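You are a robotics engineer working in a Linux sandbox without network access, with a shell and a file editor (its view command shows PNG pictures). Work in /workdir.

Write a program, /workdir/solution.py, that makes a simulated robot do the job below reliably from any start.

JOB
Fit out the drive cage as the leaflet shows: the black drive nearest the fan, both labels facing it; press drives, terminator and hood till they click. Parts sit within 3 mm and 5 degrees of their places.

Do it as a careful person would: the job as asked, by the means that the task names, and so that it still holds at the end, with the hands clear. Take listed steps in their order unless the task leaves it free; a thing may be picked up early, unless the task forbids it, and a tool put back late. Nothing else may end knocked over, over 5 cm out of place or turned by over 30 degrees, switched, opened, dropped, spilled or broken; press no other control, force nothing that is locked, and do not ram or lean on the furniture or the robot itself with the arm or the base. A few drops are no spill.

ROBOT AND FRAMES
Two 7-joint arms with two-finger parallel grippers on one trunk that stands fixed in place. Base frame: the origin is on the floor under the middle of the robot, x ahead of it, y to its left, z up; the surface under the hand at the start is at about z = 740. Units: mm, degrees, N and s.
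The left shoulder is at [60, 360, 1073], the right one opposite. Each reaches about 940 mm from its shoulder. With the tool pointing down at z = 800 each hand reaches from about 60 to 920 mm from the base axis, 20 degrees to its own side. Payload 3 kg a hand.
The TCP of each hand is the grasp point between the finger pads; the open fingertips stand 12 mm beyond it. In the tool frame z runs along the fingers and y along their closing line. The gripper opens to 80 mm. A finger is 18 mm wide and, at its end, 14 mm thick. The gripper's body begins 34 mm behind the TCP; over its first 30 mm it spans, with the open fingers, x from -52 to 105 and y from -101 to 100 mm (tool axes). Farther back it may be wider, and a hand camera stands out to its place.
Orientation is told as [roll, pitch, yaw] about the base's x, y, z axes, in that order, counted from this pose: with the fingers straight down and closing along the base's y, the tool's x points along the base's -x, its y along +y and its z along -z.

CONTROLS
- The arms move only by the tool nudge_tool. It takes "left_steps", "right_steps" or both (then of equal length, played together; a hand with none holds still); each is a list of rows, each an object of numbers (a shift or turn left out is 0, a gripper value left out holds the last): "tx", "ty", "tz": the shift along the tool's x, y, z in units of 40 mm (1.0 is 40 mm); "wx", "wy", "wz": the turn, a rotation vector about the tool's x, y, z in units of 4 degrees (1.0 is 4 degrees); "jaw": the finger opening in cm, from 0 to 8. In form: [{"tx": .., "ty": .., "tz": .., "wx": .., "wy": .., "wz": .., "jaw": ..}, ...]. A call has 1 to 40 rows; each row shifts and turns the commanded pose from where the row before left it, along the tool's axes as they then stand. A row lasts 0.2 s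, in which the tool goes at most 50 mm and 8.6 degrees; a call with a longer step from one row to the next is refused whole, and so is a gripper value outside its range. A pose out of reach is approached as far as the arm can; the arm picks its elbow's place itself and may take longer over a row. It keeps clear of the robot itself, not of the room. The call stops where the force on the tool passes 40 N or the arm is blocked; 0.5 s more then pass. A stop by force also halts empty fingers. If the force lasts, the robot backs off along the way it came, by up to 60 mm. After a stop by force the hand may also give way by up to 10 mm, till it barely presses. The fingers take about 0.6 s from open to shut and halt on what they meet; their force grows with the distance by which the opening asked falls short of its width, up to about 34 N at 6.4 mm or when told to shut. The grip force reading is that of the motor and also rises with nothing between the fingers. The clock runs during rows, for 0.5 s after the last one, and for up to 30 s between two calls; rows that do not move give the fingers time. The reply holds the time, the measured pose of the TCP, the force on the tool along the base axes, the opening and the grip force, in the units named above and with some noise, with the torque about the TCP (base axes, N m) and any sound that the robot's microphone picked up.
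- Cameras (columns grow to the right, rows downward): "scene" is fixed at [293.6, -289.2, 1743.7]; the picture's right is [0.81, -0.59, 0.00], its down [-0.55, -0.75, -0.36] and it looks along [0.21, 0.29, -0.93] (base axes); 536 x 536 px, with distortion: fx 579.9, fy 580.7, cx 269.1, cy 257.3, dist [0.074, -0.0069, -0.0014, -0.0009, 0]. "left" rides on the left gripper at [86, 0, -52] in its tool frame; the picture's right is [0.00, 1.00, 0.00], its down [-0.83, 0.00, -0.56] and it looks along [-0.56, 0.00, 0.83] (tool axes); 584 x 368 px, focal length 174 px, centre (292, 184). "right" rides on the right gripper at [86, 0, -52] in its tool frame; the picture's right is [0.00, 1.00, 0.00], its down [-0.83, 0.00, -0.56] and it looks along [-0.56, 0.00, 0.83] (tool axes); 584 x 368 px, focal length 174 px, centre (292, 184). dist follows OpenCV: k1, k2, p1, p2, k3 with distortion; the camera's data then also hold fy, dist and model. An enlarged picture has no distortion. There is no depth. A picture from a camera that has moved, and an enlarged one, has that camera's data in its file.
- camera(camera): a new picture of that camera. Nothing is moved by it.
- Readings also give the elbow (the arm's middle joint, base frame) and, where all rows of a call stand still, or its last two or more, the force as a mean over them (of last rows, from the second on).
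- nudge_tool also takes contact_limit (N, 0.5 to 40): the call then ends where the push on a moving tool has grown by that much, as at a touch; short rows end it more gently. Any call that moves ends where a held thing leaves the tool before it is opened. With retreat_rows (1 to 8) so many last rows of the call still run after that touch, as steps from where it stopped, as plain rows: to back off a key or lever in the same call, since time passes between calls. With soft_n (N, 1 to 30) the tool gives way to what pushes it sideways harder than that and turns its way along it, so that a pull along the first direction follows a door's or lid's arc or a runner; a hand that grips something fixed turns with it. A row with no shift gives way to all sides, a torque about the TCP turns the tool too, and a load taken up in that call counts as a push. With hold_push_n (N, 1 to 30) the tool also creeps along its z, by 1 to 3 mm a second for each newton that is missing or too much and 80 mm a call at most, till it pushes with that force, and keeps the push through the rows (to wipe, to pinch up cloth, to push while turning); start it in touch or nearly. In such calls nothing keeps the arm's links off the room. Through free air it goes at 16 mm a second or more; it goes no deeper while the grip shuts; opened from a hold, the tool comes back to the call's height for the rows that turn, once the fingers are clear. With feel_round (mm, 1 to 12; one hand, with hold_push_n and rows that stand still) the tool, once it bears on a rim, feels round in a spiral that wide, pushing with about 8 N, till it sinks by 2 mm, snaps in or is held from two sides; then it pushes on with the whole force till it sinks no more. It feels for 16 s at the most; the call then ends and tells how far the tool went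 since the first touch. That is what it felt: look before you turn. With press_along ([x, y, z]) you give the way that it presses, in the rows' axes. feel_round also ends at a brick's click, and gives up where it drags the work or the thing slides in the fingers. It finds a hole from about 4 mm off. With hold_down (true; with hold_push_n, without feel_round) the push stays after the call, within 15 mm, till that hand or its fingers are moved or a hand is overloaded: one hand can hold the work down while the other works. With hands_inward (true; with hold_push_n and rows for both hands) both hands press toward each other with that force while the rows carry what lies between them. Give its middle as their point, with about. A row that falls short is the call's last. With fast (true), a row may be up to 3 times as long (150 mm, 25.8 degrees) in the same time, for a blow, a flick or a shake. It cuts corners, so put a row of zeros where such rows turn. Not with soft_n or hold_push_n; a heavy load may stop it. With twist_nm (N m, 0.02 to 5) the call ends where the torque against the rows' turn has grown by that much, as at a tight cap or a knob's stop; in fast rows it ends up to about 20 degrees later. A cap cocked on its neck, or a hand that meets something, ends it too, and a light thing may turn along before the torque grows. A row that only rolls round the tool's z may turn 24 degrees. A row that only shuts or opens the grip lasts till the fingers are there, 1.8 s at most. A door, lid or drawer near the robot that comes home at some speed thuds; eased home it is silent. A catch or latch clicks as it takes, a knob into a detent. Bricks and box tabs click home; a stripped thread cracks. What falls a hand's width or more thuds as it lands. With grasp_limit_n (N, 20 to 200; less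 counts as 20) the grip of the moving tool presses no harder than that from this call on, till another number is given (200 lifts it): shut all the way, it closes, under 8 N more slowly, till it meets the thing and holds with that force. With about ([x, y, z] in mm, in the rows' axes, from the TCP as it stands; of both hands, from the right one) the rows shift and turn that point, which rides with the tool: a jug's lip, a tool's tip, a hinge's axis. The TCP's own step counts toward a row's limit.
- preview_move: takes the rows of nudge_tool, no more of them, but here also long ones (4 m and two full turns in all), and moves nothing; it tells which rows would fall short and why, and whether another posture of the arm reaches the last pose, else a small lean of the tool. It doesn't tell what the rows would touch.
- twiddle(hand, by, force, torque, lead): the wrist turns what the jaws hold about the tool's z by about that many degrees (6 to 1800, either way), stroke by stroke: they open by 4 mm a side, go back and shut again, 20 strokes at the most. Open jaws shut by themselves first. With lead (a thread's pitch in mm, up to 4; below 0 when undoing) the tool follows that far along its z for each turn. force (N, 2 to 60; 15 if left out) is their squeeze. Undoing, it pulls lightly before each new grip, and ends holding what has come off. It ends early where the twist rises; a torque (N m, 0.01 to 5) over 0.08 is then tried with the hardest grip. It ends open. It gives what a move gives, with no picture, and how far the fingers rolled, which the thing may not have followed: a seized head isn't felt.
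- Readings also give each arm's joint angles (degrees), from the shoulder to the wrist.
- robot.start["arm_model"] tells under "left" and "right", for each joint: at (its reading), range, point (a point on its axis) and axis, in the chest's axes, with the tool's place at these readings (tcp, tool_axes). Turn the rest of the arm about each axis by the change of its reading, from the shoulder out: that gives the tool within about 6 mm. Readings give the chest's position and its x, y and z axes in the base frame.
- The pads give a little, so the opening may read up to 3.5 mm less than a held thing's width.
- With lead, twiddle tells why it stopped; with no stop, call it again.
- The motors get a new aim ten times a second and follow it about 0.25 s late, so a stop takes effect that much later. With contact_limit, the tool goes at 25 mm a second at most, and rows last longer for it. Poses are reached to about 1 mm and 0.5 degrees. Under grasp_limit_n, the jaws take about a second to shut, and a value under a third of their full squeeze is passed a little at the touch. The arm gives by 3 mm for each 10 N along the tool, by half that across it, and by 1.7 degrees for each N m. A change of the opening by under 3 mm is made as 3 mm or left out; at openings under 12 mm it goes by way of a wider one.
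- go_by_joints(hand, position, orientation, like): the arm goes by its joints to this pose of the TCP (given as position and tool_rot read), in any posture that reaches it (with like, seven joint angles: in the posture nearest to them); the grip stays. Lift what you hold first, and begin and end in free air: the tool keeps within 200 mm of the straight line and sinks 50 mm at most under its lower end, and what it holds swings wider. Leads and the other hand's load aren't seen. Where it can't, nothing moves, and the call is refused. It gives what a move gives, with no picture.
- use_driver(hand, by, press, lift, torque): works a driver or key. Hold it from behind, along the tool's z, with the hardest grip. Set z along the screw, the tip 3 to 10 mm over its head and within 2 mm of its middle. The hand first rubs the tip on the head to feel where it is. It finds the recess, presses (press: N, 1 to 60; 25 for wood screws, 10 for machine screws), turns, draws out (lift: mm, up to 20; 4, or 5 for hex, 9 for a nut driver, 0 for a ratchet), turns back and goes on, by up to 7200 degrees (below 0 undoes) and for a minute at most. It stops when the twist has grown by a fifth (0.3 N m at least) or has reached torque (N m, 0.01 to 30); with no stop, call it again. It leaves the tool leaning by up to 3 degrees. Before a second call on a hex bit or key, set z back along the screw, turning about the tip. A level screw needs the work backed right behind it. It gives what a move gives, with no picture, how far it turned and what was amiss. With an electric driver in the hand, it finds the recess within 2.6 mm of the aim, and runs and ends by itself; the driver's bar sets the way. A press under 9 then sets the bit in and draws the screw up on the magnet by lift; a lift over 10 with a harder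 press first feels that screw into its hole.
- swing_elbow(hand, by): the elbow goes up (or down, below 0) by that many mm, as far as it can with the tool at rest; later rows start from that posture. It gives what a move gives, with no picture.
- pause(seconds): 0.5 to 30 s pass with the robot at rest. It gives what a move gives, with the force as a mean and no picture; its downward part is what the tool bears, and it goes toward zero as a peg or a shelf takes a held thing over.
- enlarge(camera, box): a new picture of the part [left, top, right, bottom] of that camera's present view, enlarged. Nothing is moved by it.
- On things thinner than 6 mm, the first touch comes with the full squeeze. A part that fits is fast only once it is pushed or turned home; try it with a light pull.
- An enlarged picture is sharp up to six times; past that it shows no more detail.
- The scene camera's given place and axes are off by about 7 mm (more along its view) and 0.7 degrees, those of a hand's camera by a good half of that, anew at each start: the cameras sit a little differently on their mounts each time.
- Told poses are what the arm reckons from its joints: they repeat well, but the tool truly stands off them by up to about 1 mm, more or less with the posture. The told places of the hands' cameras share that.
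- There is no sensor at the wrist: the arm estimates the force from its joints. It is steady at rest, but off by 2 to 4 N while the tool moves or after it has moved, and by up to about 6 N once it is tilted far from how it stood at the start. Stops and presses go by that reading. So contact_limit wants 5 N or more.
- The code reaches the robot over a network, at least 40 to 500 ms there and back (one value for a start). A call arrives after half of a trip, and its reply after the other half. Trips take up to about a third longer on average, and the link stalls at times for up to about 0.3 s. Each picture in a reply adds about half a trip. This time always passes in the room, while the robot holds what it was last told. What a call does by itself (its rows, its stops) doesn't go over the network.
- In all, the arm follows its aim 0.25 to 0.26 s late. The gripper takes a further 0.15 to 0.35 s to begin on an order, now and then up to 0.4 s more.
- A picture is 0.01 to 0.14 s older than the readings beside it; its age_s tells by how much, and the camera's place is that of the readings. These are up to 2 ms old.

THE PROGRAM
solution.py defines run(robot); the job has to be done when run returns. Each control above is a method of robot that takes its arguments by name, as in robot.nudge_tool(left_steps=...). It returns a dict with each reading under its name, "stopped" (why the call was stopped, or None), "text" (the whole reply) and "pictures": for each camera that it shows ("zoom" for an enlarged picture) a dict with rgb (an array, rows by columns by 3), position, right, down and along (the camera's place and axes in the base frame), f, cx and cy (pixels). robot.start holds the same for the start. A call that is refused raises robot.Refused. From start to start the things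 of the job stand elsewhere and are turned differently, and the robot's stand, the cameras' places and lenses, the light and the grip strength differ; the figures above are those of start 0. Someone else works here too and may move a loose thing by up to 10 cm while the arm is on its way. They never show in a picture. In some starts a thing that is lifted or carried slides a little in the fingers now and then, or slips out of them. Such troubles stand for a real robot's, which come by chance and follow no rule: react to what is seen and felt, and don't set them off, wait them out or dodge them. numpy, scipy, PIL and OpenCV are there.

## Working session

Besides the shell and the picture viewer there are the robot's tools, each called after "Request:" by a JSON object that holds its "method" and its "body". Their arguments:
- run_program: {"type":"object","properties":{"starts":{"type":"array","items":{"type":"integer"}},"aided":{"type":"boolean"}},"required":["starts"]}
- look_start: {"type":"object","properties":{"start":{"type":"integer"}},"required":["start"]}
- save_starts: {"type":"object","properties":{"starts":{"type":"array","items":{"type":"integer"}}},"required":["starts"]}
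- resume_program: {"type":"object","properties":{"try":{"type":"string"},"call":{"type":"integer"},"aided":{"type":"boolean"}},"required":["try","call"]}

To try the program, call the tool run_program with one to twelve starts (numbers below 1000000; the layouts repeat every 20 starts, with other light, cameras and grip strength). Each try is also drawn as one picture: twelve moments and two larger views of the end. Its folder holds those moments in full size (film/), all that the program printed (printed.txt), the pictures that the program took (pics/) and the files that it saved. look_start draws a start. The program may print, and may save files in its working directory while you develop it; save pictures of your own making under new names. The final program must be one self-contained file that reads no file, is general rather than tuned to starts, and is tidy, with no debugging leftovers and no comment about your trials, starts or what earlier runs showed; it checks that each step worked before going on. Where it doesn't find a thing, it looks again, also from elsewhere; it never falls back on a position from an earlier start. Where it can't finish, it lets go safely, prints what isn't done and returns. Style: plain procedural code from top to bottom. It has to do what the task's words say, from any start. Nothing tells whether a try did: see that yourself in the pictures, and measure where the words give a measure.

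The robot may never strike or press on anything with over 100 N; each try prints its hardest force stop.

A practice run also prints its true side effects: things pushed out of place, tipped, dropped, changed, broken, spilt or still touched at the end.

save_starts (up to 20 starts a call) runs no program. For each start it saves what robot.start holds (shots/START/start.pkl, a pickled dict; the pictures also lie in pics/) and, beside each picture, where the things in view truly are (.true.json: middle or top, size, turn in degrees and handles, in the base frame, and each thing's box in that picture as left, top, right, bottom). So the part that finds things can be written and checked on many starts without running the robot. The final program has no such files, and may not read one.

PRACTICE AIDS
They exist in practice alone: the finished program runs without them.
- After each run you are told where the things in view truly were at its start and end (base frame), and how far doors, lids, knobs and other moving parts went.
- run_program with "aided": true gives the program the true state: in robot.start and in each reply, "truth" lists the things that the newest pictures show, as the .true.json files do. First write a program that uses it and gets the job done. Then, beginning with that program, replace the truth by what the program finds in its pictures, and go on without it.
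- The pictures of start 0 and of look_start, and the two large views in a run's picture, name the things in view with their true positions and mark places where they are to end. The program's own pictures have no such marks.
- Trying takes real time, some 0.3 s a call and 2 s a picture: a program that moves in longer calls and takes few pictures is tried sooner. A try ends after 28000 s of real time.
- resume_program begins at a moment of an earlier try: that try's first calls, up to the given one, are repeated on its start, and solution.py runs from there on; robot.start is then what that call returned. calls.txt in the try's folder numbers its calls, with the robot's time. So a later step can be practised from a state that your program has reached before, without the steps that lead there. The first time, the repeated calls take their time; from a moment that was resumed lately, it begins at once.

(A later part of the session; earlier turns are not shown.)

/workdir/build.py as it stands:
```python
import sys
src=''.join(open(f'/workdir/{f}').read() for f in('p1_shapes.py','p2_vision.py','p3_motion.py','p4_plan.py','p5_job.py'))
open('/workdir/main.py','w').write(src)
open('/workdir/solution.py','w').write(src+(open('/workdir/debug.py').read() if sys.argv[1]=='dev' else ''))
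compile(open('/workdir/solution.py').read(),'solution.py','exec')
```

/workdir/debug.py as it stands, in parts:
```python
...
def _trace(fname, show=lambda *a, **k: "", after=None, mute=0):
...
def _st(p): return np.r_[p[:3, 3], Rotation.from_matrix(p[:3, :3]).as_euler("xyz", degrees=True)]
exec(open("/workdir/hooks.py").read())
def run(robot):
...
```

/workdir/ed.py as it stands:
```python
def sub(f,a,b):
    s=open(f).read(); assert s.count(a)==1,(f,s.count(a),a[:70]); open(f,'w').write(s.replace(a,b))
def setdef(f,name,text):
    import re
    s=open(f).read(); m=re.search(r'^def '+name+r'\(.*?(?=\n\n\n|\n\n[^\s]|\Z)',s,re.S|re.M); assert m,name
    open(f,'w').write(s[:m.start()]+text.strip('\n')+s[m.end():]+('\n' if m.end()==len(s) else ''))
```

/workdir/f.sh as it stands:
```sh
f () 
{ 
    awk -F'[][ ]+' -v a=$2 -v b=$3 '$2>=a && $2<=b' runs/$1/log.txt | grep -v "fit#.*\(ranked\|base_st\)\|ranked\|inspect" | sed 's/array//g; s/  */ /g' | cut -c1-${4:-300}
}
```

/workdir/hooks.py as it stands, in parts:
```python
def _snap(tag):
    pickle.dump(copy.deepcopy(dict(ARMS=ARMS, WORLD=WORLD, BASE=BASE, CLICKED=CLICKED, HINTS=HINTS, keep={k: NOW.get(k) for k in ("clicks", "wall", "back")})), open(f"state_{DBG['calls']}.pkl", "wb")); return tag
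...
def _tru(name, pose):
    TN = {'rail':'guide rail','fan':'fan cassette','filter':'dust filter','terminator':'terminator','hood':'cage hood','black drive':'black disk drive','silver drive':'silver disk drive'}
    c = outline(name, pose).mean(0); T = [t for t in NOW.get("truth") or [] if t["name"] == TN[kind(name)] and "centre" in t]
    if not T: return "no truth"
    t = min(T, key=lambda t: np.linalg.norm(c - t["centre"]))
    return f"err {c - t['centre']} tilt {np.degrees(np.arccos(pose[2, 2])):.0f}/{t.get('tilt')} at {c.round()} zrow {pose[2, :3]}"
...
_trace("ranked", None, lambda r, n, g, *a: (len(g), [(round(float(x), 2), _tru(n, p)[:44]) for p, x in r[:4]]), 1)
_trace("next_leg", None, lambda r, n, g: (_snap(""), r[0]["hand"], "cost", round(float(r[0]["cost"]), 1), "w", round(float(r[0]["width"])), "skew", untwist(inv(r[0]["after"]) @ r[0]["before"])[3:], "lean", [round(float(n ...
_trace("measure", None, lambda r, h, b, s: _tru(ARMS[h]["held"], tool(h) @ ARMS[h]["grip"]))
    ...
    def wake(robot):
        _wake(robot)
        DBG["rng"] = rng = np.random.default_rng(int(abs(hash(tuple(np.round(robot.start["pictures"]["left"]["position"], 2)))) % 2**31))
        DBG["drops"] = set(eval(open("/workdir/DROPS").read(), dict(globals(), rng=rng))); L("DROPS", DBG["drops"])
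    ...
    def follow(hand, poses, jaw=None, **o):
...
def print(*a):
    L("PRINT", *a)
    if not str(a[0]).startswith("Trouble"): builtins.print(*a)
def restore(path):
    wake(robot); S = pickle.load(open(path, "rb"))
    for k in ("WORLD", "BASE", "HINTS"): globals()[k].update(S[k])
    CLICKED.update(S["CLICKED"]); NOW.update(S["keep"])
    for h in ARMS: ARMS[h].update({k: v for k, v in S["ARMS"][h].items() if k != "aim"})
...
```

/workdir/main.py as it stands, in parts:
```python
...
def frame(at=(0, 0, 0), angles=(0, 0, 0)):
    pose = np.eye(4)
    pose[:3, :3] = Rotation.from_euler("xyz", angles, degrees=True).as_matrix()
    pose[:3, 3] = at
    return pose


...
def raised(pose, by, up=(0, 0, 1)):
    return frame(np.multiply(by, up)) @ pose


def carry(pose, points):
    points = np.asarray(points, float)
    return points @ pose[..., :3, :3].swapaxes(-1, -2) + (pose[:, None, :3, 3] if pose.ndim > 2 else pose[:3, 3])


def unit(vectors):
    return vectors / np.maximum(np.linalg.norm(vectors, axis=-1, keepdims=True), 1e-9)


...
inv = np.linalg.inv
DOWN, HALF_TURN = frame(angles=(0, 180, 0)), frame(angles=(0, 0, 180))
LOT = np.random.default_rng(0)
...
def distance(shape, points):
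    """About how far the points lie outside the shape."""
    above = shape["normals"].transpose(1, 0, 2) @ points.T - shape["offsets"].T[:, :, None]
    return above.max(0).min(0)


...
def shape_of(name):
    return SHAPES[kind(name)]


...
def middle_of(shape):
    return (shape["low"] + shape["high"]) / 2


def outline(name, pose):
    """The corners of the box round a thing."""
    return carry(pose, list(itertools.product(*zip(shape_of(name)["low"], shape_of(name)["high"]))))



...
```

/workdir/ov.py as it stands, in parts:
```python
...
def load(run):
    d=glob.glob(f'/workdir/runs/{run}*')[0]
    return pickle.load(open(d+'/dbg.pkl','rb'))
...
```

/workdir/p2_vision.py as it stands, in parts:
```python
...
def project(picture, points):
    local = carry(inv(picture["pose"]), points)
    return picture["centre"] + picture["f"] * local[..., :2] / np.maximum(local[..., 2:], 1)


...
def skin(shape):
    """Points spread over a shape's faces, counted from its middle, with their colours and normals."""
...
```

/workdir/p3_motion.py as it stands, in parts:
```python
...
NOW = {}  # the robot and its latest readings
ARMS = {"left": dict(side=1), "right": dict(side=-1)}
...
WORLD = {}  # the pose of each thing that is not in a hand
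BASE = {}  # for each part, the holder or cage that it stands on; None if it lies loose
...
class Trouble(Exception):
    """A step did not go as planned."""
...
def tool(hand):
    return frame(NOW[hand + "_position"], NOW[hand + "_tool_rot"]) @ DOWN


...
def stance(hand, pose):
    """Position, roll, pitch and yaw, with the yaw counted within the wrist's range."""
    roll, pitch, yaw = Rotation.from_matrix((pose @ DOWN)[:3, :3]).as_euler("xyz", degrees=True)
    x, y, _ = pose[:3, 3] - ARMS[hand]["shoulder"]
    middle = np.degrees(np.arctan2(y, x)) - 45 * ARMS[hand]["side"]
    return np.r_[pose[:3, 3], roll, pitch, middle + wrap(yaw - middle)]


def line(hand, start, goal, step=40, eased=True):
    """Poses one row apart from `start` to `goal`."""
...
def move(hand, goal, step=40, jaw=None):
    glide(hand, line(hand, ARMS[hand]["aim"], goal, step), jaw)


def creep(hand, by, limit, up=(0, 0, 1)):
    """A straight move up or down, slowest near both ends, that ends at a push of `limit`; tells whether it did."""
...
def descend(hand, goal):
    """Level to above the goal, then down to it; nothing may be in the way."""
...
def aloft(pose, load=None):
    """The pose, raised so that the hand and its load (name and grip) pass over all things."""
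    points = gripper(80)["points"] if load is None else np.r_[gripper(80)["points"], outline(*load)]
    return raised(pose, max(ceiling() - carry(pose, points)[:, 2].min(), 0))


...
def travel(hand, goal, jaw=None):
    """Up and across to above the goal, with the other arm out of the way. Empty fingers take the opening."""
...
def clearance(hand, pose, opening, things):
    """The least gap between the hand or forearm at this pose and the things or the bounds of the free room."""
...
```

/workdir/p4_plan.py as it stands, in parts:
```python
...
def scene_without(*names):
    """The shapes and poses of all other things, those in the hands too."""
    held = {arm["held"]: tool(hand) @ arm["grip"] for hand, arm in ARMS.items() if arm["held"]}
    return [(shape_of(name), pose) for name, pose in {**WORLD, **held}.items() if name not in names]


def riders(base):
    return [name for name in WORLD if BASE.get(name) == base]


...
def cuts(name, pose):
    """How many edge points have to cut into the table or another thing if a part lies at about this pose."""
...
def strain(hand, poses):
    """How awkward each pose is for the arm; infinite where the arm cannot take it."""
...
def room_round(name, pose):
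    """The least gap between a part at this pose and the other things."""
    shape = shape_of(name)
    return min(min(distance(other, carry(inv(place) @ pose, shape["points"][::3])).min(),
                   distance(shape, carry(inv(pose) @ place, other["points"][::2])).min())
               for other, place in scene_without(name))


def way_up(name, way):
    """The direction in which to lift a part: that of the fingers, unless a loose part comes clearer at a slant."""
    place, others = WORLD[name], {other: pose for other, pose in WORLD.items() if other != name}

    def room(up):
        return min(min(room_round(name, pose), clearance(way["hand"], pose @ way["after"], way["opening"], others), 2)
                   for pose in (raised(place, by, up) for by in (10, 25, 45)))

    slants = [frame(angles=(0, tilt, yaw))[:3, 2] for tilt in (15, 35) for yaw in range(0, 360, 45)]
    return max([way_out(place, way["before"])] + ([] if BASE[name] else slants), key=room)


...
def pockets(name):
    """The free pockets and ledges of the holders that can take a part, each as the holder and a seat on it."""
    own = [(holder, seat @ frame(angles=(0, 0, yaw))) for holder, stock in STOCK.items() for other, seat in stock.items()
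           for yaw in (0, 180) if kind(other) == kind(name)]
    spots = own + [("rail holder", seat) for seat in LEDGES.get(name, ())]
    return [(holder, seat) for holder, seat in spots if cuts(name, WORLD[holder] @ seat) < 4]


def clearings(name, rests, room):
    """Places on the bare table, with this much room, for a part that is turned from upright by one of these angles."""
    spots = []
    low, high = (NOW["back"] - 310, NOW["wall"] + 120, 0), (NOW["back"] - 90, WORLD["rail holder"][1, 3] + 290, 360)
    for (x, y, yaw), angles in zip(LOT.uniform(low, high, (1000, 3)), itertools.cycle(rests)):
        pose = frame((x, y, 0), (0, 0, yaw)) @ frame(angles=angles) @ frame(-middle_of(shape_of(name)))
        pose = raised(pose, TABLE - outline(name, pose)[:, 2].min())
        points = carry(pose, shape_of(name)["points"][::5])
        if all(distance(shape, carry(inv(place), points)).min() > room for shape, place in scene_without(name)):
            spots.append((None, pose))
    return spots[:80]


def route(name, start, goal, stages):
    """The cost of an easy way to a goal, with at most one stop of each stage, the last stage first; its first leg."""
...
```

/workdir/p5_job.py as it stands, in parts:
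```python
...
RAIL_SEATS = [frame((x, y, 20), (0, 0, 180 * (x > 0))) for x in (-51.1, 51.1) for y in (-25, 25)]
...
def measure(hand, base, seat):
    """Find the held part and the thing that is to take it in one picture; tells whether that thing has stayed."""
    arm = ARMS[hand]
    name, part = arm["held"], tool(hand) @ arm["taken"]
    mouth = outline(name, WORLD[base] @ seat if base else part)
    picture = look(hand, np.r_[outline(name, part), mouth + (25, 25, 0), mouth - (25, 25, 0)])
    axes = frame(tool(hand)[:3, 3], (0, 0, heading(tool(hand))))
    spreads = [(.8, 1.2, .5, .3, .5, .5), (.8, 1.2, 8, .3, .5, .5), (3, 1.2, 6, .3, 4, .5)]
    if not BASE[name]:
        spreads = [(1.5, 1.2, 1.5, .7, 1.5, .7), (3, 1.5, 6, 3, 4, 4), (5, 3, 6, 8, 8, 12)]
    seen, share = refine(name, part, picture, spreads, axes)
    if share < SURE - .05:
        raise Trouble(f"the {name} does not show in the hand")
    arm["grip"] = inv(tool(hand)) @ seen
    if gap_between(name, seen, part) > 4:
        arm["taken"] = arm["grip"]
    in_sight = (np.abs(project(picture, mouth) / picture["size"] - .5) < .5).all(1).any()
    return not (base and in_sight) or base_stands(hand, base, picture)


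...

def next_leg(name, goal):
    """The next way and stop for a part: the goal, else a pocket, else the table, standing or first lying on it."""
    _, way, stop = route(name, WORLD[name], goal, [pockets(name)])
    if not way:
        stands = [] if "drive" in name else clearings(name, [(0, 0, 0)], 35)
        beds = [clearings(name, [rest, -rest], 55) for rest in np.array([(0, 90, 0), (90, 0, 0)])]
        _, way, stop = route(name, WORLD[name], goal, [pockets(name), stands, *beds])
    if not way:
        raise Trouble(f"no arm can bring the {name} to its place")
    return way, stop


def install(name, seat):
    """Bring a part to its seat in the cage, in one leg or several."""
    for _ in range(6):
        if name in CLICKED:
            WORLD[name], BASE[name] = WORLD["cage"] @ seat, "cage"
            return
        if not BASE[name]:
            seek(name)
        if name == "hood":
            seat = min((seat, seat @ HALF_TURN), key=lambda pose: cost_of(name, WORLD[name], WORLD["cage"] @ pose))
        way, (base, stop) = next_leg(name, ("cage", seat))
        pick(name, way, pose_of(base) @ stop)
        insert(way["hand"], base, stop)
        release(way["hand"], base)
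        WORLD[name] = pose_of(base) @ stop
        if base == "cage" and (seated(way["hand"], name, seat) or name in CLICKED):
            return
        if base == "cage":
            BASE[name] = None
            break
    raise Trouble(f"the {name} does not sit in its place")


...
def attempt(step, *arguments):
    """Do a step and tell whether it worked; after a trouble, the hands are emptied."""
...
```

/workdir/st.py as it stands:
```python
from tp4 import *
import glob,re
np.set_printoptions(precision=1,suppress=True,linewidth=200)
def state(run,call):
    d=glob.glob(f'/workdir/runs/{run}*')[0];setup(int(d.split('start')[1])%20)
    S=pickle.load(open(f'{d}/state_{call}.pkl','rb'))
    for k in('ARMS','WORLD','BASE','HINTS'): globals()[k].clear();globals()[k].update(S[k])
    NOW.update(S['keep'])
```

```bash
cd /workdir && python3 - <<'E'
from ed import *
sub('p5_job.py','''project(picture, mouth) / picture''','''project(picture, mouth[::2]) / picture''')
sub('p4_plan.py','''def clearings(name, rests, room):''','''def work_area():
    """The lowest and the highest x and y of the part of the table that both hands may use."""
    return (NOW["back"] - 310, NOW["wall"] + 120), (NOW["back"] - 90, WORLD["rail holder"][1, 3] + 290)


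def clearings(name, rests, room):''')
sub('p4_plan.py','''    low, high = (NOW["back"] - 310, NOW["wall"] + 120, 0), (NOW["back"] - 90, WORLD["rail holder"][1, 3] + 290, 360)
    for (x, y, yaw), angles in zip(LOT.uniform(low, high, (1000, 3)), itertools.cycle(rests)):
        pose = frame((x, y, 0), (0, 0, yaw)) @ frame(angles=angles) @ frame(-middle_of(shape_of(name)))
''','''    for (x, y), angles in zip(LOT.uniform(*work_area(), (1000, 2)), itertools.cycle(rests)):
        pose = frame((x, y, 0), (0, 0, LOT.uniform(0, 360))) @ frame(angles=angles) @ frame(-middle_of(shape_of(name)))
''')
open('p4_plan.py','a').write('''

def drags(name):
    """Ways to draw a part along the table to more room: the hand, its pose with the fingertips on the part, the shift."""
    place, shape = WORLD[name], shape_of(name)
    points, _, normals = skin(shape)
    middle, tops = carry(place, middle_of(shape)), (points @ place[:3, :3].T)[normals @ place[2, :3] > .7]
    others = {other: pose for other, pose in WORLD.items() if other != name}
    ends = np.clip(middle[:2] + LOT.uniform(-130, 130, (150, 2)), *work_area())
    shifts = [shift for shift in np.c_[ends - middle[:2], np.zeros(len(ends))] if 30 < np.linalg.norm(shift) < 200]
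    shifts.sort(key=lambda shift: np.linalg.norm(shift) / 4 - min(room_round(name, frame(shift + (0, 0, 50)) @ place), 110))
    for shift in shifts:
        leading = tops[unit(tops) @ unit(shift) > .5]
        if len(leading) and all(cuts(name, frame(shift * part) @ place) < 4 for part in (.2, .4, .6, .8, 1)):
            for lean, hand in itertools.product(np.linspace(0, 35, 40), ARMS):
                pose = frame(angles=LOT.uniform(-1, 1, 3) * (lean, lean, 180)) @ DOWN
                pose = frame(middle + LOT.choice(leading) + 14 * np.array([0, 0, np.sin(np.radians(lean))])) @ pose @ frame((0, 0, -12))
                path = np.array([frame(step) @ pose for step in ((0, 0, 0), (0, 0, 50), shift / 2, shift)])
                if (strain(hand, np.r_[path, [aloft(pose)]]).sum() < 10
                        and all(clearance(hand, stop, 0, others) > 1.2 for stop in path)):
                    yield hand, pose, shift
''')
setdef('p5_job.py','next_leg','''
def next_leg(name, goal):
    """The next way and stop for a part: the goal, else a pocket, else the table, standing or first lying on it."""
    _, way, stop = route(name, WORLD[name], goal, [pockets(name)])
    if not way:
        stands = [] if "drive" in name else clearings(name, [(0, 0, 0)], 35)
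        beds = [clearings(name, [rest, -rest], 55) for rest in np.array([(0, 90, 0), (90, 0, 0)])]
        _, way, stop = route(name, WORLD[name], goal, [pockets(name), stands, *beds])
    return way, stop


def drag(name):
    """Draw a loose part that no hand can take out into the open, with the shut fingertips pressed on it."""
    hand, pose, shift = next(drags(name) if not BASE[name] else iter(()), (None, None, None))
    if not hand:
        raise Trouble(f"no arm can bring the {name} to its place")
    travel(hand, pose, 0)
    descend(hand, raised(pose, 12))
    creep(hand, -24, 6)
    follow(hand, line(hand, ARMS[hand]["aim"], frame(shift) @ ARMS[hand]["aim"], 6), hold_push_n=6)
    ARMS[hand]["aim"] = tool(hand)
    WORLD[name] = frame((tool(hand) - pose)[:3, 3] * (1, 1, 0)) @ WORLD[name]
    move(hand, raised(tool(hand), 45), 10)
''')
sub('p5_job.py','''        way, (base, stop) = next_leg(name, ("cage", seat))
''','''        way, target = next_leg(name, ("cage", seat))
        if not way:
            drag(name)
            continue
        base, stop = target
''')
sub('hooks.py','''_trace("next_leg", None, lambda r, n, g: (_snap(""), r[0]''','''_trace("drag", lambda n: n, lambda r, n: _tru(n, WORLD[n]))
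_trace("way_up", None, lambda r, *a: r)
_trace("next_leg", None, lambda r, n, g: _snap("no way") if not r[0] else (_snap(""), r[0]''')
E
python3 build.py dev; cat > d6.py <<'E'
from st import *
for run,c,n in(('023_start42',315,'rail 4'),('023_start40',606,None),('023_start40',1067,None),('023_start46',237,None)):
    state(run,c)
    for n in [k for k in WORLD if k in BASE and not BASE[k]]:
        t=time.time();r=next(drags(n),None)
        print(run,c,n,outline(n,WORLD[n]).mean(0),WORLD[n][2,:3],'back',round(NOW['back']),r and (r[0],stance(r[0],r[1]),r[2]),round(time.time()-t))
E
export OMP_NUM_THREADS=1; python3 d6.py; ls runs/023_start46/state* runs/023_start40/state* | sed 's/.*state_//;s/.pkl//' | tr '\n' ' '
```

```text
023_start42 315 rail 4 [ 703.8 -222.3  749.3] [ 1.   0.1 -0. ] back 862 ('right', array([ 725.8, -208.1,  763.1,    0.6,   -0.1,  124.4]), array([60. , 17.2,  0. ])) 0
023_start40 606 rail 1 [639.8 621.8 819.3] [-0.1  1.  -0.1] back 790 ('left', array([572. , 623.2, 862.4,  19.8,  27.6, 111.2]), array([-127.6, -141.3,    0. ])) 1
023_start40 606 rail 2 [643.  544.2 932.5] [1.  0.2 0.2] back 790 ('left', array([677.9, 530.8, 953. ,   0. ,  -0. ,  61.9]), array([ 11.8, -63.8,   0. ])) 0
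023_start40 606 rail 4 [597.8 112.6 823.4] [0. 0. 1.] back 790 None 0
023_start40 606 rail 3 [489.9   6.4 743.3] [-1. -0.  0.] back 790 ('left', array([449.2,  18.2, 759.8,  -0.6,   0.3,  50.2]), array([-9.8, 31.2,  0. ])) 0
023_start40 1067 rail 1 [607.9 145.7 822.3] [0.2 0.  1. ] back 790 None 0
023_start40 1067 rail 2 [643.  544.2 932.5] [1.  0.2 0.2] back 790 ('left', array([ 631.5,  536.9,  944.6,    0. ,   -0. , -175.1]), array([ -0.6, -63.8,   0. ])) 0
023_start40 1067 rail 4 [ 563.8 -211.8  743.6] [-1.  0.  0.] back 790 ('left', array([ 503.8, -193.9,  763.2,   12.1,    4.6,  -96.2]), array([-32.4, -18. ,   0. ])) 0
023_start40 1067 rail 3 [490.4   7.1 743.9] [-1. -0.  0.] back 790 ('left', array([484.9,  20.7, 760. ,  -0. ,  -0. , -71.8]), array([-10.3,  29.3,   0. ])) 0
023_start46 237 rail 1 [604.8 458.4 744.7] [-1.  0. -0.] back 765 ('left', array([606.1, 465.7, 760.7,   0. ,  -0. , 105. ]), array([50.2, 77.7,  0. ])) 0
023_start46 237 rail 2 [586.7 264.4 822.6] [-0. -0.  1.] back 765 None 0
023_start46 237 rail 3 [577.2 213.5 822.6] [0. 0. 1.] back 765 None 0
1003 1021 1067 1079 1087 1097 1108 111 1121 131 145 150 166 182 189 206 222 297 366 441 50 513 526 542 566 606 622 63 630 645 721 789 803 82 875 950 959 97 108 187 201 225 237 253 268 284 310 320 345 367 388 401 457 46 474 482 555 57 616 631 639 708 71 
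```

```bash
cd /workdir && python3 - <<'E'
from ed import *
setdef('p4_plan.py','drags','''
def drags(name):
    """Ways to draw one end of a part to more room: the hand, its pose with the fingertips on that end, the shift."""
    place, shape = WORLD[name], shape_of(name)
    points, _, normals = skin(shape)
    starts = LOT.choice(carry(place, points + middle_of(shape))[normals @ place[2, :3] > .5], 1000)
    ends = np.c_[np.clip(starts[:, :2] + LOT.uniform(-150, 150, (1000, 2)), *work_area()), starts[:, 2]]
    room = np.min([distance(other, carry(inv(pose), ends + (0, 0, 60))) for other, pose in scene_without(name)], 0)
    order = np.argsort(np.linalg.norm(ends - starts, axis=1) / 6 - np.minimum(room, 130))
    for start, shift in zip(starts[order], (ends - starts)[order]):
        leads = unit(start - carry(place, middle_of(shape))) @ unit(shift) > .5 and 30 < np.linalg.norm(shift) < 200
        if leads and all(cuts(name, frame(shift * part) @ place) < 4 for part in (.2, .4, .6, .8, 1)):
            for lean, hand in itertools.product(range(0, 36, 2), ARMS):
                pose = frame(start + (0, 0, lean / 4), LOT.uniform(-1, 1, 3) * (lean, lean, 180)) @ DOWN @ frame((0, 0, -12))
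                path = np.array([aloft(pose)] + [frame(step) @ pose for step in ((0, 0, 50), (0, 0, 0), shift / 2, shift)])
                if strain(hand, path).max() < 3 and all(clearance(hand, stop, 0, besides(name)) > 1.2 for stop in path):
                    yield hand, pose, shift
''')
sub('p4_plan.py','''    place, others = WORLD[name], {other: pose for other, pose in WORLD.items() if other != name}

''','''    place, others = WORLD[name], besides(name)

''')
sub('p4_plan.py','''def riders(base):''','''def besides(name):
    return {other: pose for other, pose in WORLD.items() if other != name}


def riders(base):''')
E
python3 build.py dev; cat > d6.py <<'E'
from st import *
for run,c,n in(('023_start42',315,'rail 4'),('023_start40',1067,'rail 3'),('023_start40',1067,'rail 4'),('023_start46',237,'rail 1'),('023_start46',457,None)):
    state(run,c)
    for n in [n] if n else [k for k in WORLD if k in BASE and not BASE[k]]:
        t=time.time();w,st=next_leg(n,('cage',RAIL_SEATS[0]));r=next(drags(n),None)
        print(run,c,n,outline(n,WORLD[n]).mean(0),WORLD[n][2,:3],'back',round(NOW['back']),w and round(w['cost']),r and (r[0],stance(r[0],r[1]),r[2]),round(time.time()-t))
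E
export OMP_NUM_THREADS=1; python3 d6.py; grep -n "no arm" runs/023_start4[06]/log.txt | grep install | cut -c1-100
```

```text
023_start42 315 rail 4 [ 703.8 -222.3  749.3] [ 1.   0.1 -0. ] back 862 None ('right', array([ 743.9, -217.2,  773.5,   13.3,   -0.1,  111.3]), array([30.9, 10.9,  0. ])) 33
023_start40 1067 rail 3 [490.4   7.1 743.9] [-1. -0.  0.] back 790 19 ('right', array([488.7,  -5.2, 763.3,  11.3,  14.4, 197.9]), array([-12.2, -35.7,   0. ])) 9
023_start40 1067 rail 4 [ 563.8 -211.8  743.6] [-1.  0.  0.] back 790 None ('right', array([ 525.7, -213.7,  764.1,  -11.8,    3. ,   76.2]), array([-47.9,  11.8,   0. ])) 35
023_start46 237 rail 1 [604.8 458.4 744.7] [-1.  0. -0.] back 765 13 ('left', array([643.8, 482.3, 760.4,   0. ,  -0. ,  44. ]), array([31.6, 10.2,  0. ])) 3
023_start46 457 rail 2 [611.1 465.5 978.7] [ 0.5 -0.7 -0.5] back 765 21 ('left', array([564.6, 475.4, 975.7,   0. ,  -0. ,  78.1]), array([-25.1, -17.3,   0. ])) 1
023_start46 457 rail 3 [ 528.7 -207.4  788.7] [ 1. -0.  0.] back 765 13 None 63
runs/023_start40/log.txt:309:[622  1312] TROUBLE in install no arm can bring the rail 4 to its place
runs/023_start40/log.txt:541:[1079  2349] TROUBLE in install no arm can bring the rail 4 to its plac
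runs/023_start40/log.txt:550:[1087  2396] TROUBLE in install no arm can bring the rail 4 to its plac
runs/023_start46/log.txt:212:[253   552] TROUBLE in install no arm can bring the rail 3 to its place
runs/023_start46/log.txt:345:[474  1042] TROUBLE in install no arm can bring the rail 3 to its place
runs/023_start46/log.txt:354:[482  1088] TROUBLE in install no arm can bring the rail 3 to its place
runs/023_start46/log.txt:405:[631  1433] TROUBLE in install no arm can bring the rail 3 to its place
runs/023_start46/log.txt:414:[639  1479] TROUBLE in install no arm can bring the rail 3 to its place
```

```bash
cd /workdir && rm -f DROPS ONLY && cat > RESUME <<'E'
restore('/workdir/runs/023_start42/state_315.pkl')
seat=min(RAIL_SEATS,key=lambda s:cuts('rail 4',WORLD['cage']@s))
for _ in range(3):
    if attempt(install,'rail 4',seat): break
E
python3 build.py dev
```

```text
(no output)
```

Request:
{"method": "resume_program", "body": {"try": "023_start42", "call": 315, "aided": true}}

```text
start 42: the program ran to its end; ended at 724 s after 0 calls; force stops 0; side effects: none; picture: runs/025_start42/film.png
truly, at the start (base frame, mm): drive cage middle [693.0, -99.0, 812.0], turned -84.0 degrees; guide rail middle [708.0, 218.0, 823.0], turned 90.0 degrees; guide rail middle [708.0, 166.0, 823.0], turned 90.0 degrees; guide rail middle [708.0, 114.0, 823.0], turned -90.0 degrees; guide rail middle [708.0, 62.0, 823.0], turned -90.0 degrees; fan cassette middle [620.0, 192.0, 801.0], turned -90.0 degrees; dust filter middle [620.0, 88.0, 801.0], turned -90.0 degrees; silver disk drive middle [740.0, -354.0, 828.0], turned -97.0 degrees; black disk drive middle [681.0, -346.0, 828.0], turned -97.0 degrees; terminator middle [605.0, -440.0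, 771.0], turned -97.0 degrees; cage hood middle [536.0, -333.0, 777.0], turned 72.0 degrees; drive holder middle [653.0, -373.0, 765.0], turned -97.0 degrees; rail holder middle [670.0, 140.0, 762.0], turned -90.0 degrees
truly, at the end (base frame, mm): drive cage middle [693.0, -99.0, 812.0], turned -84.0 degrees; guide rail middle [743.0, -17.0, 833.0], turned 96.0 degrees; guide rail middle [693.0, -22.0, 833.0], turned 96.0 degrees; guide rail middle [703.0, -124.0, 833.0], turned -84.0 degrees; guide rail middle [703.0, -222.0, 749.0], turned 96.0 degrees; fan cassette middle [620.0, 192.0, 801.0], turned -90.0 degrees; dust filter middle [620.0, 88.0, 801.0], turned -90.0 degrees; silver disk drive middle [740.0, -354.0, 828.0], turned -97.0 degrees; black disk drive middle [681.0, -346.0, 828.0], turned -97.0 degrees; terminator middle [605.0, -440.0, 771.0], turned -97.0 degrees; cage hood middle [536.0, -333.0, 777.0], turned 72.0 degrees; drive holder middle [653.0, -373.0, 765.0], turned -97.0 degrees; drive cage leaflet middle [1017.0, -231.0, 873.0], turned -93.0 degrees; rail holder middle [670.0, 140.0, 762.0], turned -90.0 degrees
py", line 1588, in run
    globals()["robot"] = robot; exec(open("/workdir/RESUME").read(), globals())
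                                ~~~~^^^^^^^^^^^^^^^^^^^^^^^^^^^^^^^^^^^^^^^^^^^
  File "<string>", line 1, in <module>
  File "<string>", line 65, in restore
  File "solution.py", line 584, in wake
    shot = robot.start["pictures"][hand]
           ~~~~~~~~~~~~~~~~~~~~~~~^^^^^^
KeyError: 'left'

real s 551 pics 0 clicks 0
```

```bash
cd /workdir && python3 - <<'E'
from ed import *
sub('hooks.py','''    wake(robot); S = pickle.load(open(path, "rb"))''','''    NOW.update(robot.start, robot=robot); S = pickle.load(open(path, "rb"))
    for h in ARMS: ARMS[h]["aim"] = tool(h)''')
E
python3 build.py dev
```

```text
(no output)
```

Request:
{"method": "resume_program", "body": {"try": "023_start42", "call": 315, "aided": true}}

```text
start 42: the program ran to its end; ended at 848 s after 31 calls; force stops 0; side effects: none; picture: runs/026_start42/film.png
truly, at the start (base frame, mm): drive cage middle [693.0, -99.0, 812.0], turned -84.0 degrees; guide rail middle [708.0, 218.0, 823.0], turned 90.0 degrees; guide rail middle [708.0, 166.0, 823.0], turned 90.0 degrees; guide rail middle [708.0, 114.0, 823.0], turned -90.0 degrees; guide rail middle [708.0, 62.0, 823.0], turned -90.0 degrees; fan cassette middle [620.0, 192.0, 801.0], turned -90.0 degrees; dust filter middle [620.0, 88.0, 801.0], turned -90.0 degrees; silver disk drive middle [740.0, -354.0, 828.0], turned -97.0 degrees; black disk drive middle [681.0, -346.0, 828.0], turned -97.0 degrees; terminator middle [605.0, -440.0, 771.0], turned -97.0 degrees; cage hood middle [536.0, -333.0, 777.0], turned 72.0 degrees; drive holder middle [653.0, -373.0, 765.0], turned -97.0 degrees; rail holder middle [670.0, 140.0, 762.0], turned -90.0 degrees
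truly, at the end (base frame, mm): drive cage middle [693.0, -99.0, 812.0], turned -84.0 degrees; guide rail middle [743.0, -17.0, 833.0], turned 96.0 degrees; guide rail middle [693.0, -22.0, 833.0], turned 96.0 degrees; guide rail middle [703.0, -124.0, 833.0], turned -84.0 degrees; guide rail middle [703.0, -222.0, 749.0], turned 96.0 degrees; fan cassette middle [620.0, 192.0, 801.0], turned -90.0 degrees; dust filter middle [620.0, 88.0, 801.0], turned -90.0 degrees; silver disk drive middle [740.0, -354.0, 828.0], turned -97.0 degrees; black disk drive middle [681.0, -346.0, 828.0], turned -97.0 degrees; terminator middle [605.0, -440.0, 771.0], turned -97.0 degrees; cage hood middle [536.0, -333.0, 777.0], turned 72.0 degrees; drive holder middle [653.0, -373.0, 765.0], turned -97.0 degrees; drive cage leaflet middle [1017.0, -231.0, 873.0], turned -93.0 degrees; rail holder middle [670.0, 140.0, 762.0], turned -90.0 degrees
real s 185 pics 12 clicks 0
```

```bash
cd /workdir && . ./f.sh; f 026_start42 0 400 260
```

```text
[ 0 724] install =========== rail 4
[ 0 724] seek rail 4
[ 10 744] seek -> err [ 0.86 -0.24 0.13] tilt 93/93 at [ 704. -222. 749.] zrow [ 0.99 0.12 -0.05]
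[ 10 744] next_leg -> no way
[ 10 744] drag rail 4
[ 10 744] TROUBLE in drag no arm can bring the rail 4 to its place
[ 10 744] TROUBLE in install no arm can bring the rail 4 to its place
[ 10 744] PRINT Trouble: no arm can bring the rail 4 to its place.
[ 10 744] install =========== rail 4
[ 10 744] seek rail 4
[ 20 796] seek -> err [ 0.98 -0.37 0.18] tilt 93/93 at [ 704. -222. 749.] zrow [ 0.99 0.12 -0.05]
[ 20 796] next_leg -> no way
[ 20 796] drag rail 4
[ 20 796] TROUBLE in drag no arm can bring the rail 4 to its place
[ 20 796] TROUBLE in install no arm can bring the rail 4 to its place
[ 20 796] PRINT Trouble: no arm can bring the rail 4 to its place.
[ 20 796] install =========== rail 4
[ 20 796] seek rail 4
[ 31 848] seek -> err [ 0.78 -0.21 0.27] tilt 93/93 at [ 704. -222. 749.] zrow [ 0.99 0.13 -0.05]
[ 31 848] next_leg -> no way
[ 31 848] drag rail 4
[ 31 848] TROUBLE in drag no arm can bring the rail 4 to its place
[ 31 848] TROUBLE in install no arm can bring the rail 4 to its place
[ 31 848] PRINT Trouble: no arm can bring the rail 4 to its place.
[ 31 848] end real 185 clicks 0
[ 31 848] PRINT real s 185 pics 12 clicks 0
```

```bash
cd /workdir && cat > d6.py <<'E'
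from st import *
state('026_start42',10);n='rail 4';p=WORLD[n]
print(BASE[n],p,cuts(n,p))
for a in range(0,360,30):
    s=np.array([np.cos(np.radians(a)),np.sin(np.radians(a)),0])
    print(a,[cuts(n,frame(s*d)@p) for d in (10,20,40,60,90,120)])
pts,_,nr=skin(shape_of(n));print(len(pts),(nr@p[2,:3]>.5).sum())
for k in range(3):
    t=time.time();r=next(drags(n),None);print(r and (r[0],stance(r[0],r[1]),r[2]),time.time()-t)
E
export OMP_NUM_THREADS=1; python3 d6.py
```

```text
None [[   0.    -0.5   -0.9  768.3]
 [  -0.1    0.9   -0.5 -188.2]
 [   1.     0.1   -0.1  752.8]
 [   0.     0.     0.     1. ]] 0
0 [np.int64(0), np.int64(0), np.int64(0), np.int64(0), np.int64(0), np.int64(0)]
30 [np.int64(0), np.int64(0), np.int64(0), np.int64(0), np.int64(17), np.int64(20)]
60 [np.int64(0), np.int64(0), np.int64(6), np.int64(68), np.int64(64), np.int64(76)]
90 [np.int64(0), np.int64(2), np.int64(55), np.int64(100), np.int64(113), np.int64(127)]
120 [np.int64(0), np.int64(4), np.int64(54), np.int64(64), np.int64(75), np.int64(64)]
150 [np.int64(0), np.int64(1), np.int64(42), np.int64(54), np.int64(44), np.int64(9)]
180 [np.int64(0), np.int64(0), np.int64(0), np.int64(25), np.int64(65), np.int64(38)]
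210 [np.int64(2), np.int64(22), np.int64(61), np.int64(81), np.int64(103), np.int64(102)]
240 [np.int64(13), np.int64(46), np.int64(82), np.int64(94), np.int64(98), np.int64(107)]
270 [np.int64(14), np.int64(50), np.int64(84), np.int64(98), np.int64(115), np.int64(160)]
300 [np.int64(2), np.int64(38), np.int64(80), np.int64(96), np.int64(106), np.int64(122)]
330 [np.int64(0), np.int64(1), np.int64(38), np.int64(60), np.int64(82), np.int64(88)]
144 54
('right', array([ 680.3, -228.2,  761.1,   -1.7,    0.2,   67.6]), array([-38.9,   0.9,   0. ])) 0.6589348316192627
None 2.261676788330078
('right', array([ 680.5, -232.8,  760.5,    0.8,   -0.9,  -59. ]), array([-38.5,  -1.4,   0. ])) 1.0511281490325928
```

```bash
cd /workdir && python3 - <<'E'
from ed import *
setdef('p4_plan.py','drags','''
def drags(name):
    """Ways to draw one end of a part to more room: the hand, its pose with the fingertips on that end, the shift."""
    place, shape = WORLD[name], shape_of(name)
    points, _, normals = skin(shape)
    starts = LOT.choice(carry(place, points + middle_of(shape))[normals @ place[2, :3] > .5], 5000)
    ends = np.c_[np.clip(starts[:, :2] + LOT.normal(0, 70, (5000, 2)), *work_area()), starts[:, 2]]
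    room = np.min([distance(other, carry(inv(pose), ends + (0, 0, 60))) for other, pose in scene_without(name)], 0)
    order = np.argsort(np.linalg.norm(ends - starts, axis=1) / 6 - np.minimum(room, 130))
    for start, shift in zip(starts[order], (ends - starts)[order]):
        leads = unit(start - carry(place, middle_of(shape))) @ unit(shift) > .5 and 30 < np.linalg.norm(shift) < 200
        if leads and all(cuts(name, frame(shift * part) @ place) < 10 for part in (.2, .4, .6, .8, 1)):
            for lean, hand in itertools.product(range(36), ARMS):
                pose = frame(start + (0, 0, lean / 4), LOT.uniform(-1, 1, 3) * (lean, lean, 180)) @ DOWN @ frame((0, 0, -12))
                path = np.array([frame(step) @ pose for step in ((0, 0, 0), shift / 2, shift, (0, 0, 50))] + [aloft(pose)])
                if strain(hand, path).max() < 3 and all(clearance(hand, stop, 0, besides(name)) > 1.2 for stop in path):
                    yield hand, pose, shift
''')
E
python3 build.py dev; cat > d6.py <<'E'
from st import *
state('026_start42',10);n='rail 4';p=WORLD[n]
for k in range(5):
    t=time.time();r=next(drags(n),None);print(r and (r[0],stance(r[0],r[1]),r[2]),time.time()-t)
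E
export OMP_NUM_THREADS=1; python3 d6.py
```

```text
('right', array([ 738.9, -204.6,  763.8,    0.7,   -0.2,  115.6]), array([33.5, -2.4,  0. ])) 0.05921125411987305
('right', array([ 744. , -205.9,  763.5,    2.5,    1.1,  117. ]), array([ 28.5, -10. ,   0. ])) 0.03848743438720703
('right', array([ 742.2, -206.5,  768.9,   12.8,   -9.6,  117.2]), array([33.2, -7.2,  0. ])) 0.2695908546447754
('right', array([ 745.1, -203.6,  764.6,    3.6,   -1.6,  117.1]), array([27.9, 13.4,  0. ])) 0.996628999710083
('right', array([ 743.3, -202.8,  766.1,    5.8,   -7.2,  125.8]), array([30.8,  2. ,  0. ])) 0.2722964286804199
```

Request:
{"method": "resume_program", "body": {"try": "023_start42", "call": 315, "aided": true}}

```text
start 42: the program ran to its end; ended at 1506 s after 249 calls; force stops 0; side effects: none; picture: runs/027_start42/film.png
truly, at the start (base frame, mm): drive cage middle [693.0, -99.0, 812.0], turned -84.0 degrees; guide rail middle [708.0, 218.0, 823.0], turned 90.0 degrees; guide rail middle [708.0, 166.0, 823.0], turned 90.0 degrees; guide rail middle [708.0, 114.0, 823.0], turned -90.0 degrees; guide rail middle [708.0, 62.0, 823.0], turned -90.0 degrees; fan cassette middle [620.0, 192.0, 801.0], turned -90.0 degrees; dust filter middle [620.0, 88.0, 801.0], turned -90.0 degrees; silver disk drive middle [740.0, -354.0, 828.0], turned -97.0 degrees; black disk drive middle [681.0, -346.0, 828.0], turned -97.0 degrees; terminator middle [605.0, -440.0, 771.0], turned -97.0 degrees; cage hood middle [536.0, -333.0, 777.0], turned 72.0 degrees; drive holder middle [653.0, -373.0, 765.0], turned -97.0 degrees; rail holder middle [670.0, 140.0, 762.0], turned -90.0 degrees
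truly, at the end (base frame, mm): drive cage middle [693.0, -99.0, 812.0], turned -84.0 degrees; guide rail middle [743.0, -17.0, 833.0], turned 96.0 degrees; guide rail middle [693.0, -22.0, 833.0], turned 96.0 degrees; guide rail middle [703.0, -124.0, 833.0], turned -84.0 degrees; guide rail middle [752.0, -119.0, 833.0], turned -84.0 degrees; fan cassette middle [620.0, 192.0, 801.0], turned -90.0 degrees; dust filter middle [620.0, 88.0, 801.0], turned -90.0 degrees; silver disk drive middle [740.0, -354.0, 828.0], turned -97.0 degrees; black disk drive middle [681.0, -346.0, 828.0], turned -97.0 degrees; terminator middle [605.0, -440.0, 771.0], turned -97.0 degrees; cage hood middle [536.0, -333.0, 777.0], turned 72.0 degrees; drive cage leaflet middle [1017.0, -231.0, 873.0], turned -93.0 degrees; drive holder middle [653.0, -373.0, 765.0], turned -97.0 degrees; rail holder middle [670.0, 140.0, 762.0], turned -90.0 degrees
real s 935 pics 55 clicks 0
```

```bash
cd /workdir && . ./f.sh; f 027_start42 0 400 250 | grep -v "fit#\|PRINT\|align ->\|way_up"
```

```text
[ 0 724] install =========== rail 4
[ 0 724] seek rail 4
[ 10 744] seek -> err [ 0.79 -0.27 0.45] tilt 93/93 at [ 704. -222. 749.] zrow [ 0.99 0.12 -0.05]
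[ 10 744] next_leg -> no way
[ 10 744] drag rail 4
[ 15 791] nudge right 11 6 F [0.0, -2.2, 1.0] w 0.0 z 767.5 TOUCH 
[ 16 794] nudge right 8 push6 F [-2.7, -4.1, 6.5] w 0.0 z 766.0 
[ 17 796] drag -> err [ 1.45 -0.97 -0.55] tilt 93/93 at [ 733. -216. 749.] zrow [ 0.99 0.12 -0.05]
[ 17 796] seek rail 4
[ 28 819] seek -> err [ 0.8 -1.29 -0.39] tilt 93/93 at [ 733. -216. 750.] zrow [ 0.99 0.14 -0.06]
[ 28 819] next_leg -> no way
[ 28 819] drag rail 4
[ 33 866] nudge right 11 6 F [0.2, -1.0, 2.2] w 0.0 z 766.0 TOUCH 
[ 34 869] nudge right 9 push6 F [-2.8, -2.5, 8.9] w 0.0 z 765.5 
[ 35 871] drag -> err [ 0.68 -4.15 -0.39] tilt 93/93 at [ 769. -213. 750.] zrow [ 0.99 0.14 -0.06]
[ 35 871] seek rail 4
[ 46 895] seek -> err [ 0.23 -0.78 -0.31] tilt 93/93 at [ 768. -210. 750.] zrow [ 0.98 0.17 -0.05]
[ 46 895] next_leg -> ('', 'right', 'cost', 10.7, 'w', 30, 'skew', ([-0. , 0. , 19.85]), 'lean', [10, 2], 'to', None, ([ 726.98, -559.07, 744. , 15.06, -90. , 0. ]), 'tool on part', ([ 9.2 , 1.55, 22.88, 180. , 88.31, 180. ]))
[ 59 953] nudge right 20 15 F [0.5, -0.8, -1.5] w 22.4 z 776.5 !!stopped in row 8 (right hand): the held thing left the tool; the commanded pose is now the measured one 
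[ 59 953] TROUBLE in pick the rail 4 slipped out of the fingers
[ 59 953] TROUBLE in install the rail 4 slipped out of the fingers
[ 59 953] install =========== rail 4
[ 59 953] seek rail 4
[ 70 974] seek -> err [ 0.15 -0.87 -0.37] tilt 90/90 at [ 766. -194. 751.] zrow [1. 0.01 0. ]
[ 70 974] next_leg -> no way
[ 70 974] drag rail 4
[ 75 1021] nudge right 11 6 F [1.9, -1.8, 0.3] w 0.0 z 768.3 TOUCH 
[ 76 1023] nudge right 8 push6 F [-1.3, 1.6, 6.9] w 0.0 z 763.3 
[ 77 1025] drag -> err [ 2.73 -0.63 6.63] tilt 90/90 at [ 770. -226. 751.] zrow [1. 0.01 0. ]
[ 77 1025] seek rail 4
[ 88 1048] seek -> err [ 0.76 -0.46 -0.44] tilt 90/90 at [ 768. -225. 744.] zrow [1. 0. 0.]
[ 88 1048] next_leg -> ('', 'right', 'cost', 11.2, 'w', 33, 'skew', ([ 0. , 0. , 19.18]), 'lean', [6, 6], 'to', None, ([ 706. , -573.24, 744. , 1.16, -90. , 0. ]), 'tool on part', ([ 12.3 , 0. , 34.61, 180. , 84.06, 180. ]))
[102 1110] pick -> ('right', 'w', 32.3, 'F', [0.2, -1.5, -1.0], ([ 12.35, 0. , 34.44, 180. , 84.22, 180. ]), 'sag', 1, [13, 63, -8, 59, 8, 64, 16])
[104 1115] measure -> err [ 0.52 0.08 -0.94] tilt 102/102 at [ 630. -576. 923.] zrow [ 0.97 -0.06 -0.22]
[108 1127] measure -> err [ 0.54 -0.54 0.01] tilt 90/90 at [ 634. -576. 788.] zrow [ 1. 0. -0.]
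[110 1133] nudge right 22 7 F [0.0, -0.3, 1.0] w 32.3 z 756.3 TOUCH 
[110 1133] sink -> 0.9
[111 1135] bear -> (([-0.5, 2.1, 0.3]), 1, ([ 0.89, -0.24, -0.13, 0.07, -0.14, -0.02]))
[111 1135] insert -> [ 0.89 -0.24 -0.13 0.07 -0.14 -0.02]
[114 1140] seek rail 4
[126 1163] seek -> err [-0.17 0.01 -0.31] tilt 90/90 at [ 633. -574. 744.] zrow [ 1. -0. -0.]
[126 1163] next_leg -> ('', 'right', 'cost', 19.5, 'w', 33, 'skew', ([0., 0., 0.]), 'lean', [29, 61], 'to', None, ([ 741.78, -588.8 , 740. , 0. , 0. , 87.37]), 'tool on part', ([ 13.84, 0. , 123.09, 0. , 61.06, 0. ]))
[138 1210] nudge right 20 15 F [0.7, -0.3, 0.3] w 0.0 z 772.4 !!stopped in row 8 (right hand): the held thing left the tool; the commanded pose is now the measured one 
[138 1210] TROUBLE in pick the rail 4 slipped out of the fingers
[138 1210] TROUBLE in install the rail 4 slipped out of the fingers
[138 1210] install =========== rail 4
[138 1210] seek rail 4
[149 1232] seek -> err [ 0.56 -0.09 -0.33] tilt 90/90 at [ 633. -574. 744.] zrow [ 1. -0.01 -0. ]
[149 1232] next_leg -> ('', 'right', 'cost', 17.9, 'w', 33, 'skew', ([0., 0., 0.]), 'lean', [25, 65], 'to', None, ([ 588.07, 323.77, 740. , 0. , 0. , -176.29]), 'tool on part', ([13.35, 0. , 80.64, 0. , 64.7 , 0. ]))
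[163 1284] pick -> ('right', 'w', 32.0, 'F', [0.2, -1.0, -0.6], ([13.92, 0. , 80.4 , 0. , 64.96, 0. ]), 'sag', -5, [-36, 34, 20, 125, 42, -2, -66])
[166 1294] measure -> err [ 1.58 -1.11 -0.14] tilt 0/0 at [ 588. 322. 1003.] zrow [-0. 0. 1.]
[173 1309] measure -> err [ 1.72 -1.44 -0.09] tilt 0/0 at [588. 325. 857.] zrow [-0. 0. 1.]
[175 1315] nudge right 22 7 F [0.3, 0.1, 2.6] w 32.0 z 819.3 TOUCH 
[175 1315] sink -> -0.1
[176 1317] bear -> (([-0.2, -1.2, 0.5]), 2, ([ 0.43, 0.21, -0.09, 0.1 , 0.1 , 0.19]))
[176 1317] insert -> [ 0.43 0.21 -0.09 0.1 0.1 0.19]
[179 1322] seek rail 4
[197 1376] seek -> err [-0.55 1.06 0.24] tilt 90/90 at [664. 331. 744.] zrow [1. 0. 0.]
[197 1376] next_leg -> ('', 'left', 'cost', 14.4, 'w', 33, 'skew', ([0., 0., 0.]), 'lean', [33, 57], 'to', 'rail holder', ([ 78.3, 38.1, 9.6, 0. , 0. , 180. ]), 'tool on part', ([ 12.79, 0. , 106.21, 0. , -57.35, 180. ]))
[210 1418] pick -> ('left', 'w', 32.3, 'F', [-0.2, -2.0, 1.3], ([ 12.17, 0. , 105.31, 0. , -57.18, 180. ]), 'sag', 1, [-5, 58, 10, 66, -5, 89, 8])
[212 1425] measure -> err [-0.15 -0.45 1.03] tilt 1/1 at [ 708. 61. 1002.] zrow [0.01 0.01 1. ]
[216 1436] measure -> err [ 0.23 -0.24 1.17] tilt 0/1 at [709. 62. 866.] zrow [-0. 0. 1.]
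[220 1444] nudge left 22 7 F [-0.6, -0.5, 1.9] w 32.3 z 856.5 TOUCH 
[220 1444] sink -> 0.1
[220 1444] insert -> [-0.21 -0.46 0.06 0.14 -0.06 -0.02]
[223 1449] next_leg -> ('', 'right', 'cost', 1.4, 'w', 4, 'skew', ([-0., -0., -0.]), 'lean', [10, 10], 'to', 'cage', ([ 51.1, 25. , 20. , 0. , 0. , 180. ]), 'tool on part', ([ -2. , 0. , 142.38, 0. , -10. , -90. ]))
[235 1478] pick -> ('right', 'w', 3.4, 'F', [0.6, -1.3, -0.2], ([ -2. , -0.19, 141.8 , 0. , -9.96, -90. ]), 'sag', 1, [27, 45, 10, 74, -16, 55, 43])
[237 1482] measure -> err [ 1. -0.55 0.6 ] tilt 1/1 at [ 754. -120. 997.] zrow [-0.01 -0. 1. ]
[243 1490] measure -> err [ 1.48 -0.6 -0.4 ] tilt 0/0 at [ 753. -119. 963.] zrow [-0.01 -0. 1. ]
[245 1501] nudge right 40 7 F [0.3, -1.6, 2.0] w 3.1 z 906.8 TOUCH 
[245 1501] sink -> 0.0
[245 1501] insert -> [-0.88 -0.49 0.02 0.25 0.26 -0.04]
[249 1505] seated -> True
[249 1505] end real 935 clicks 0
```

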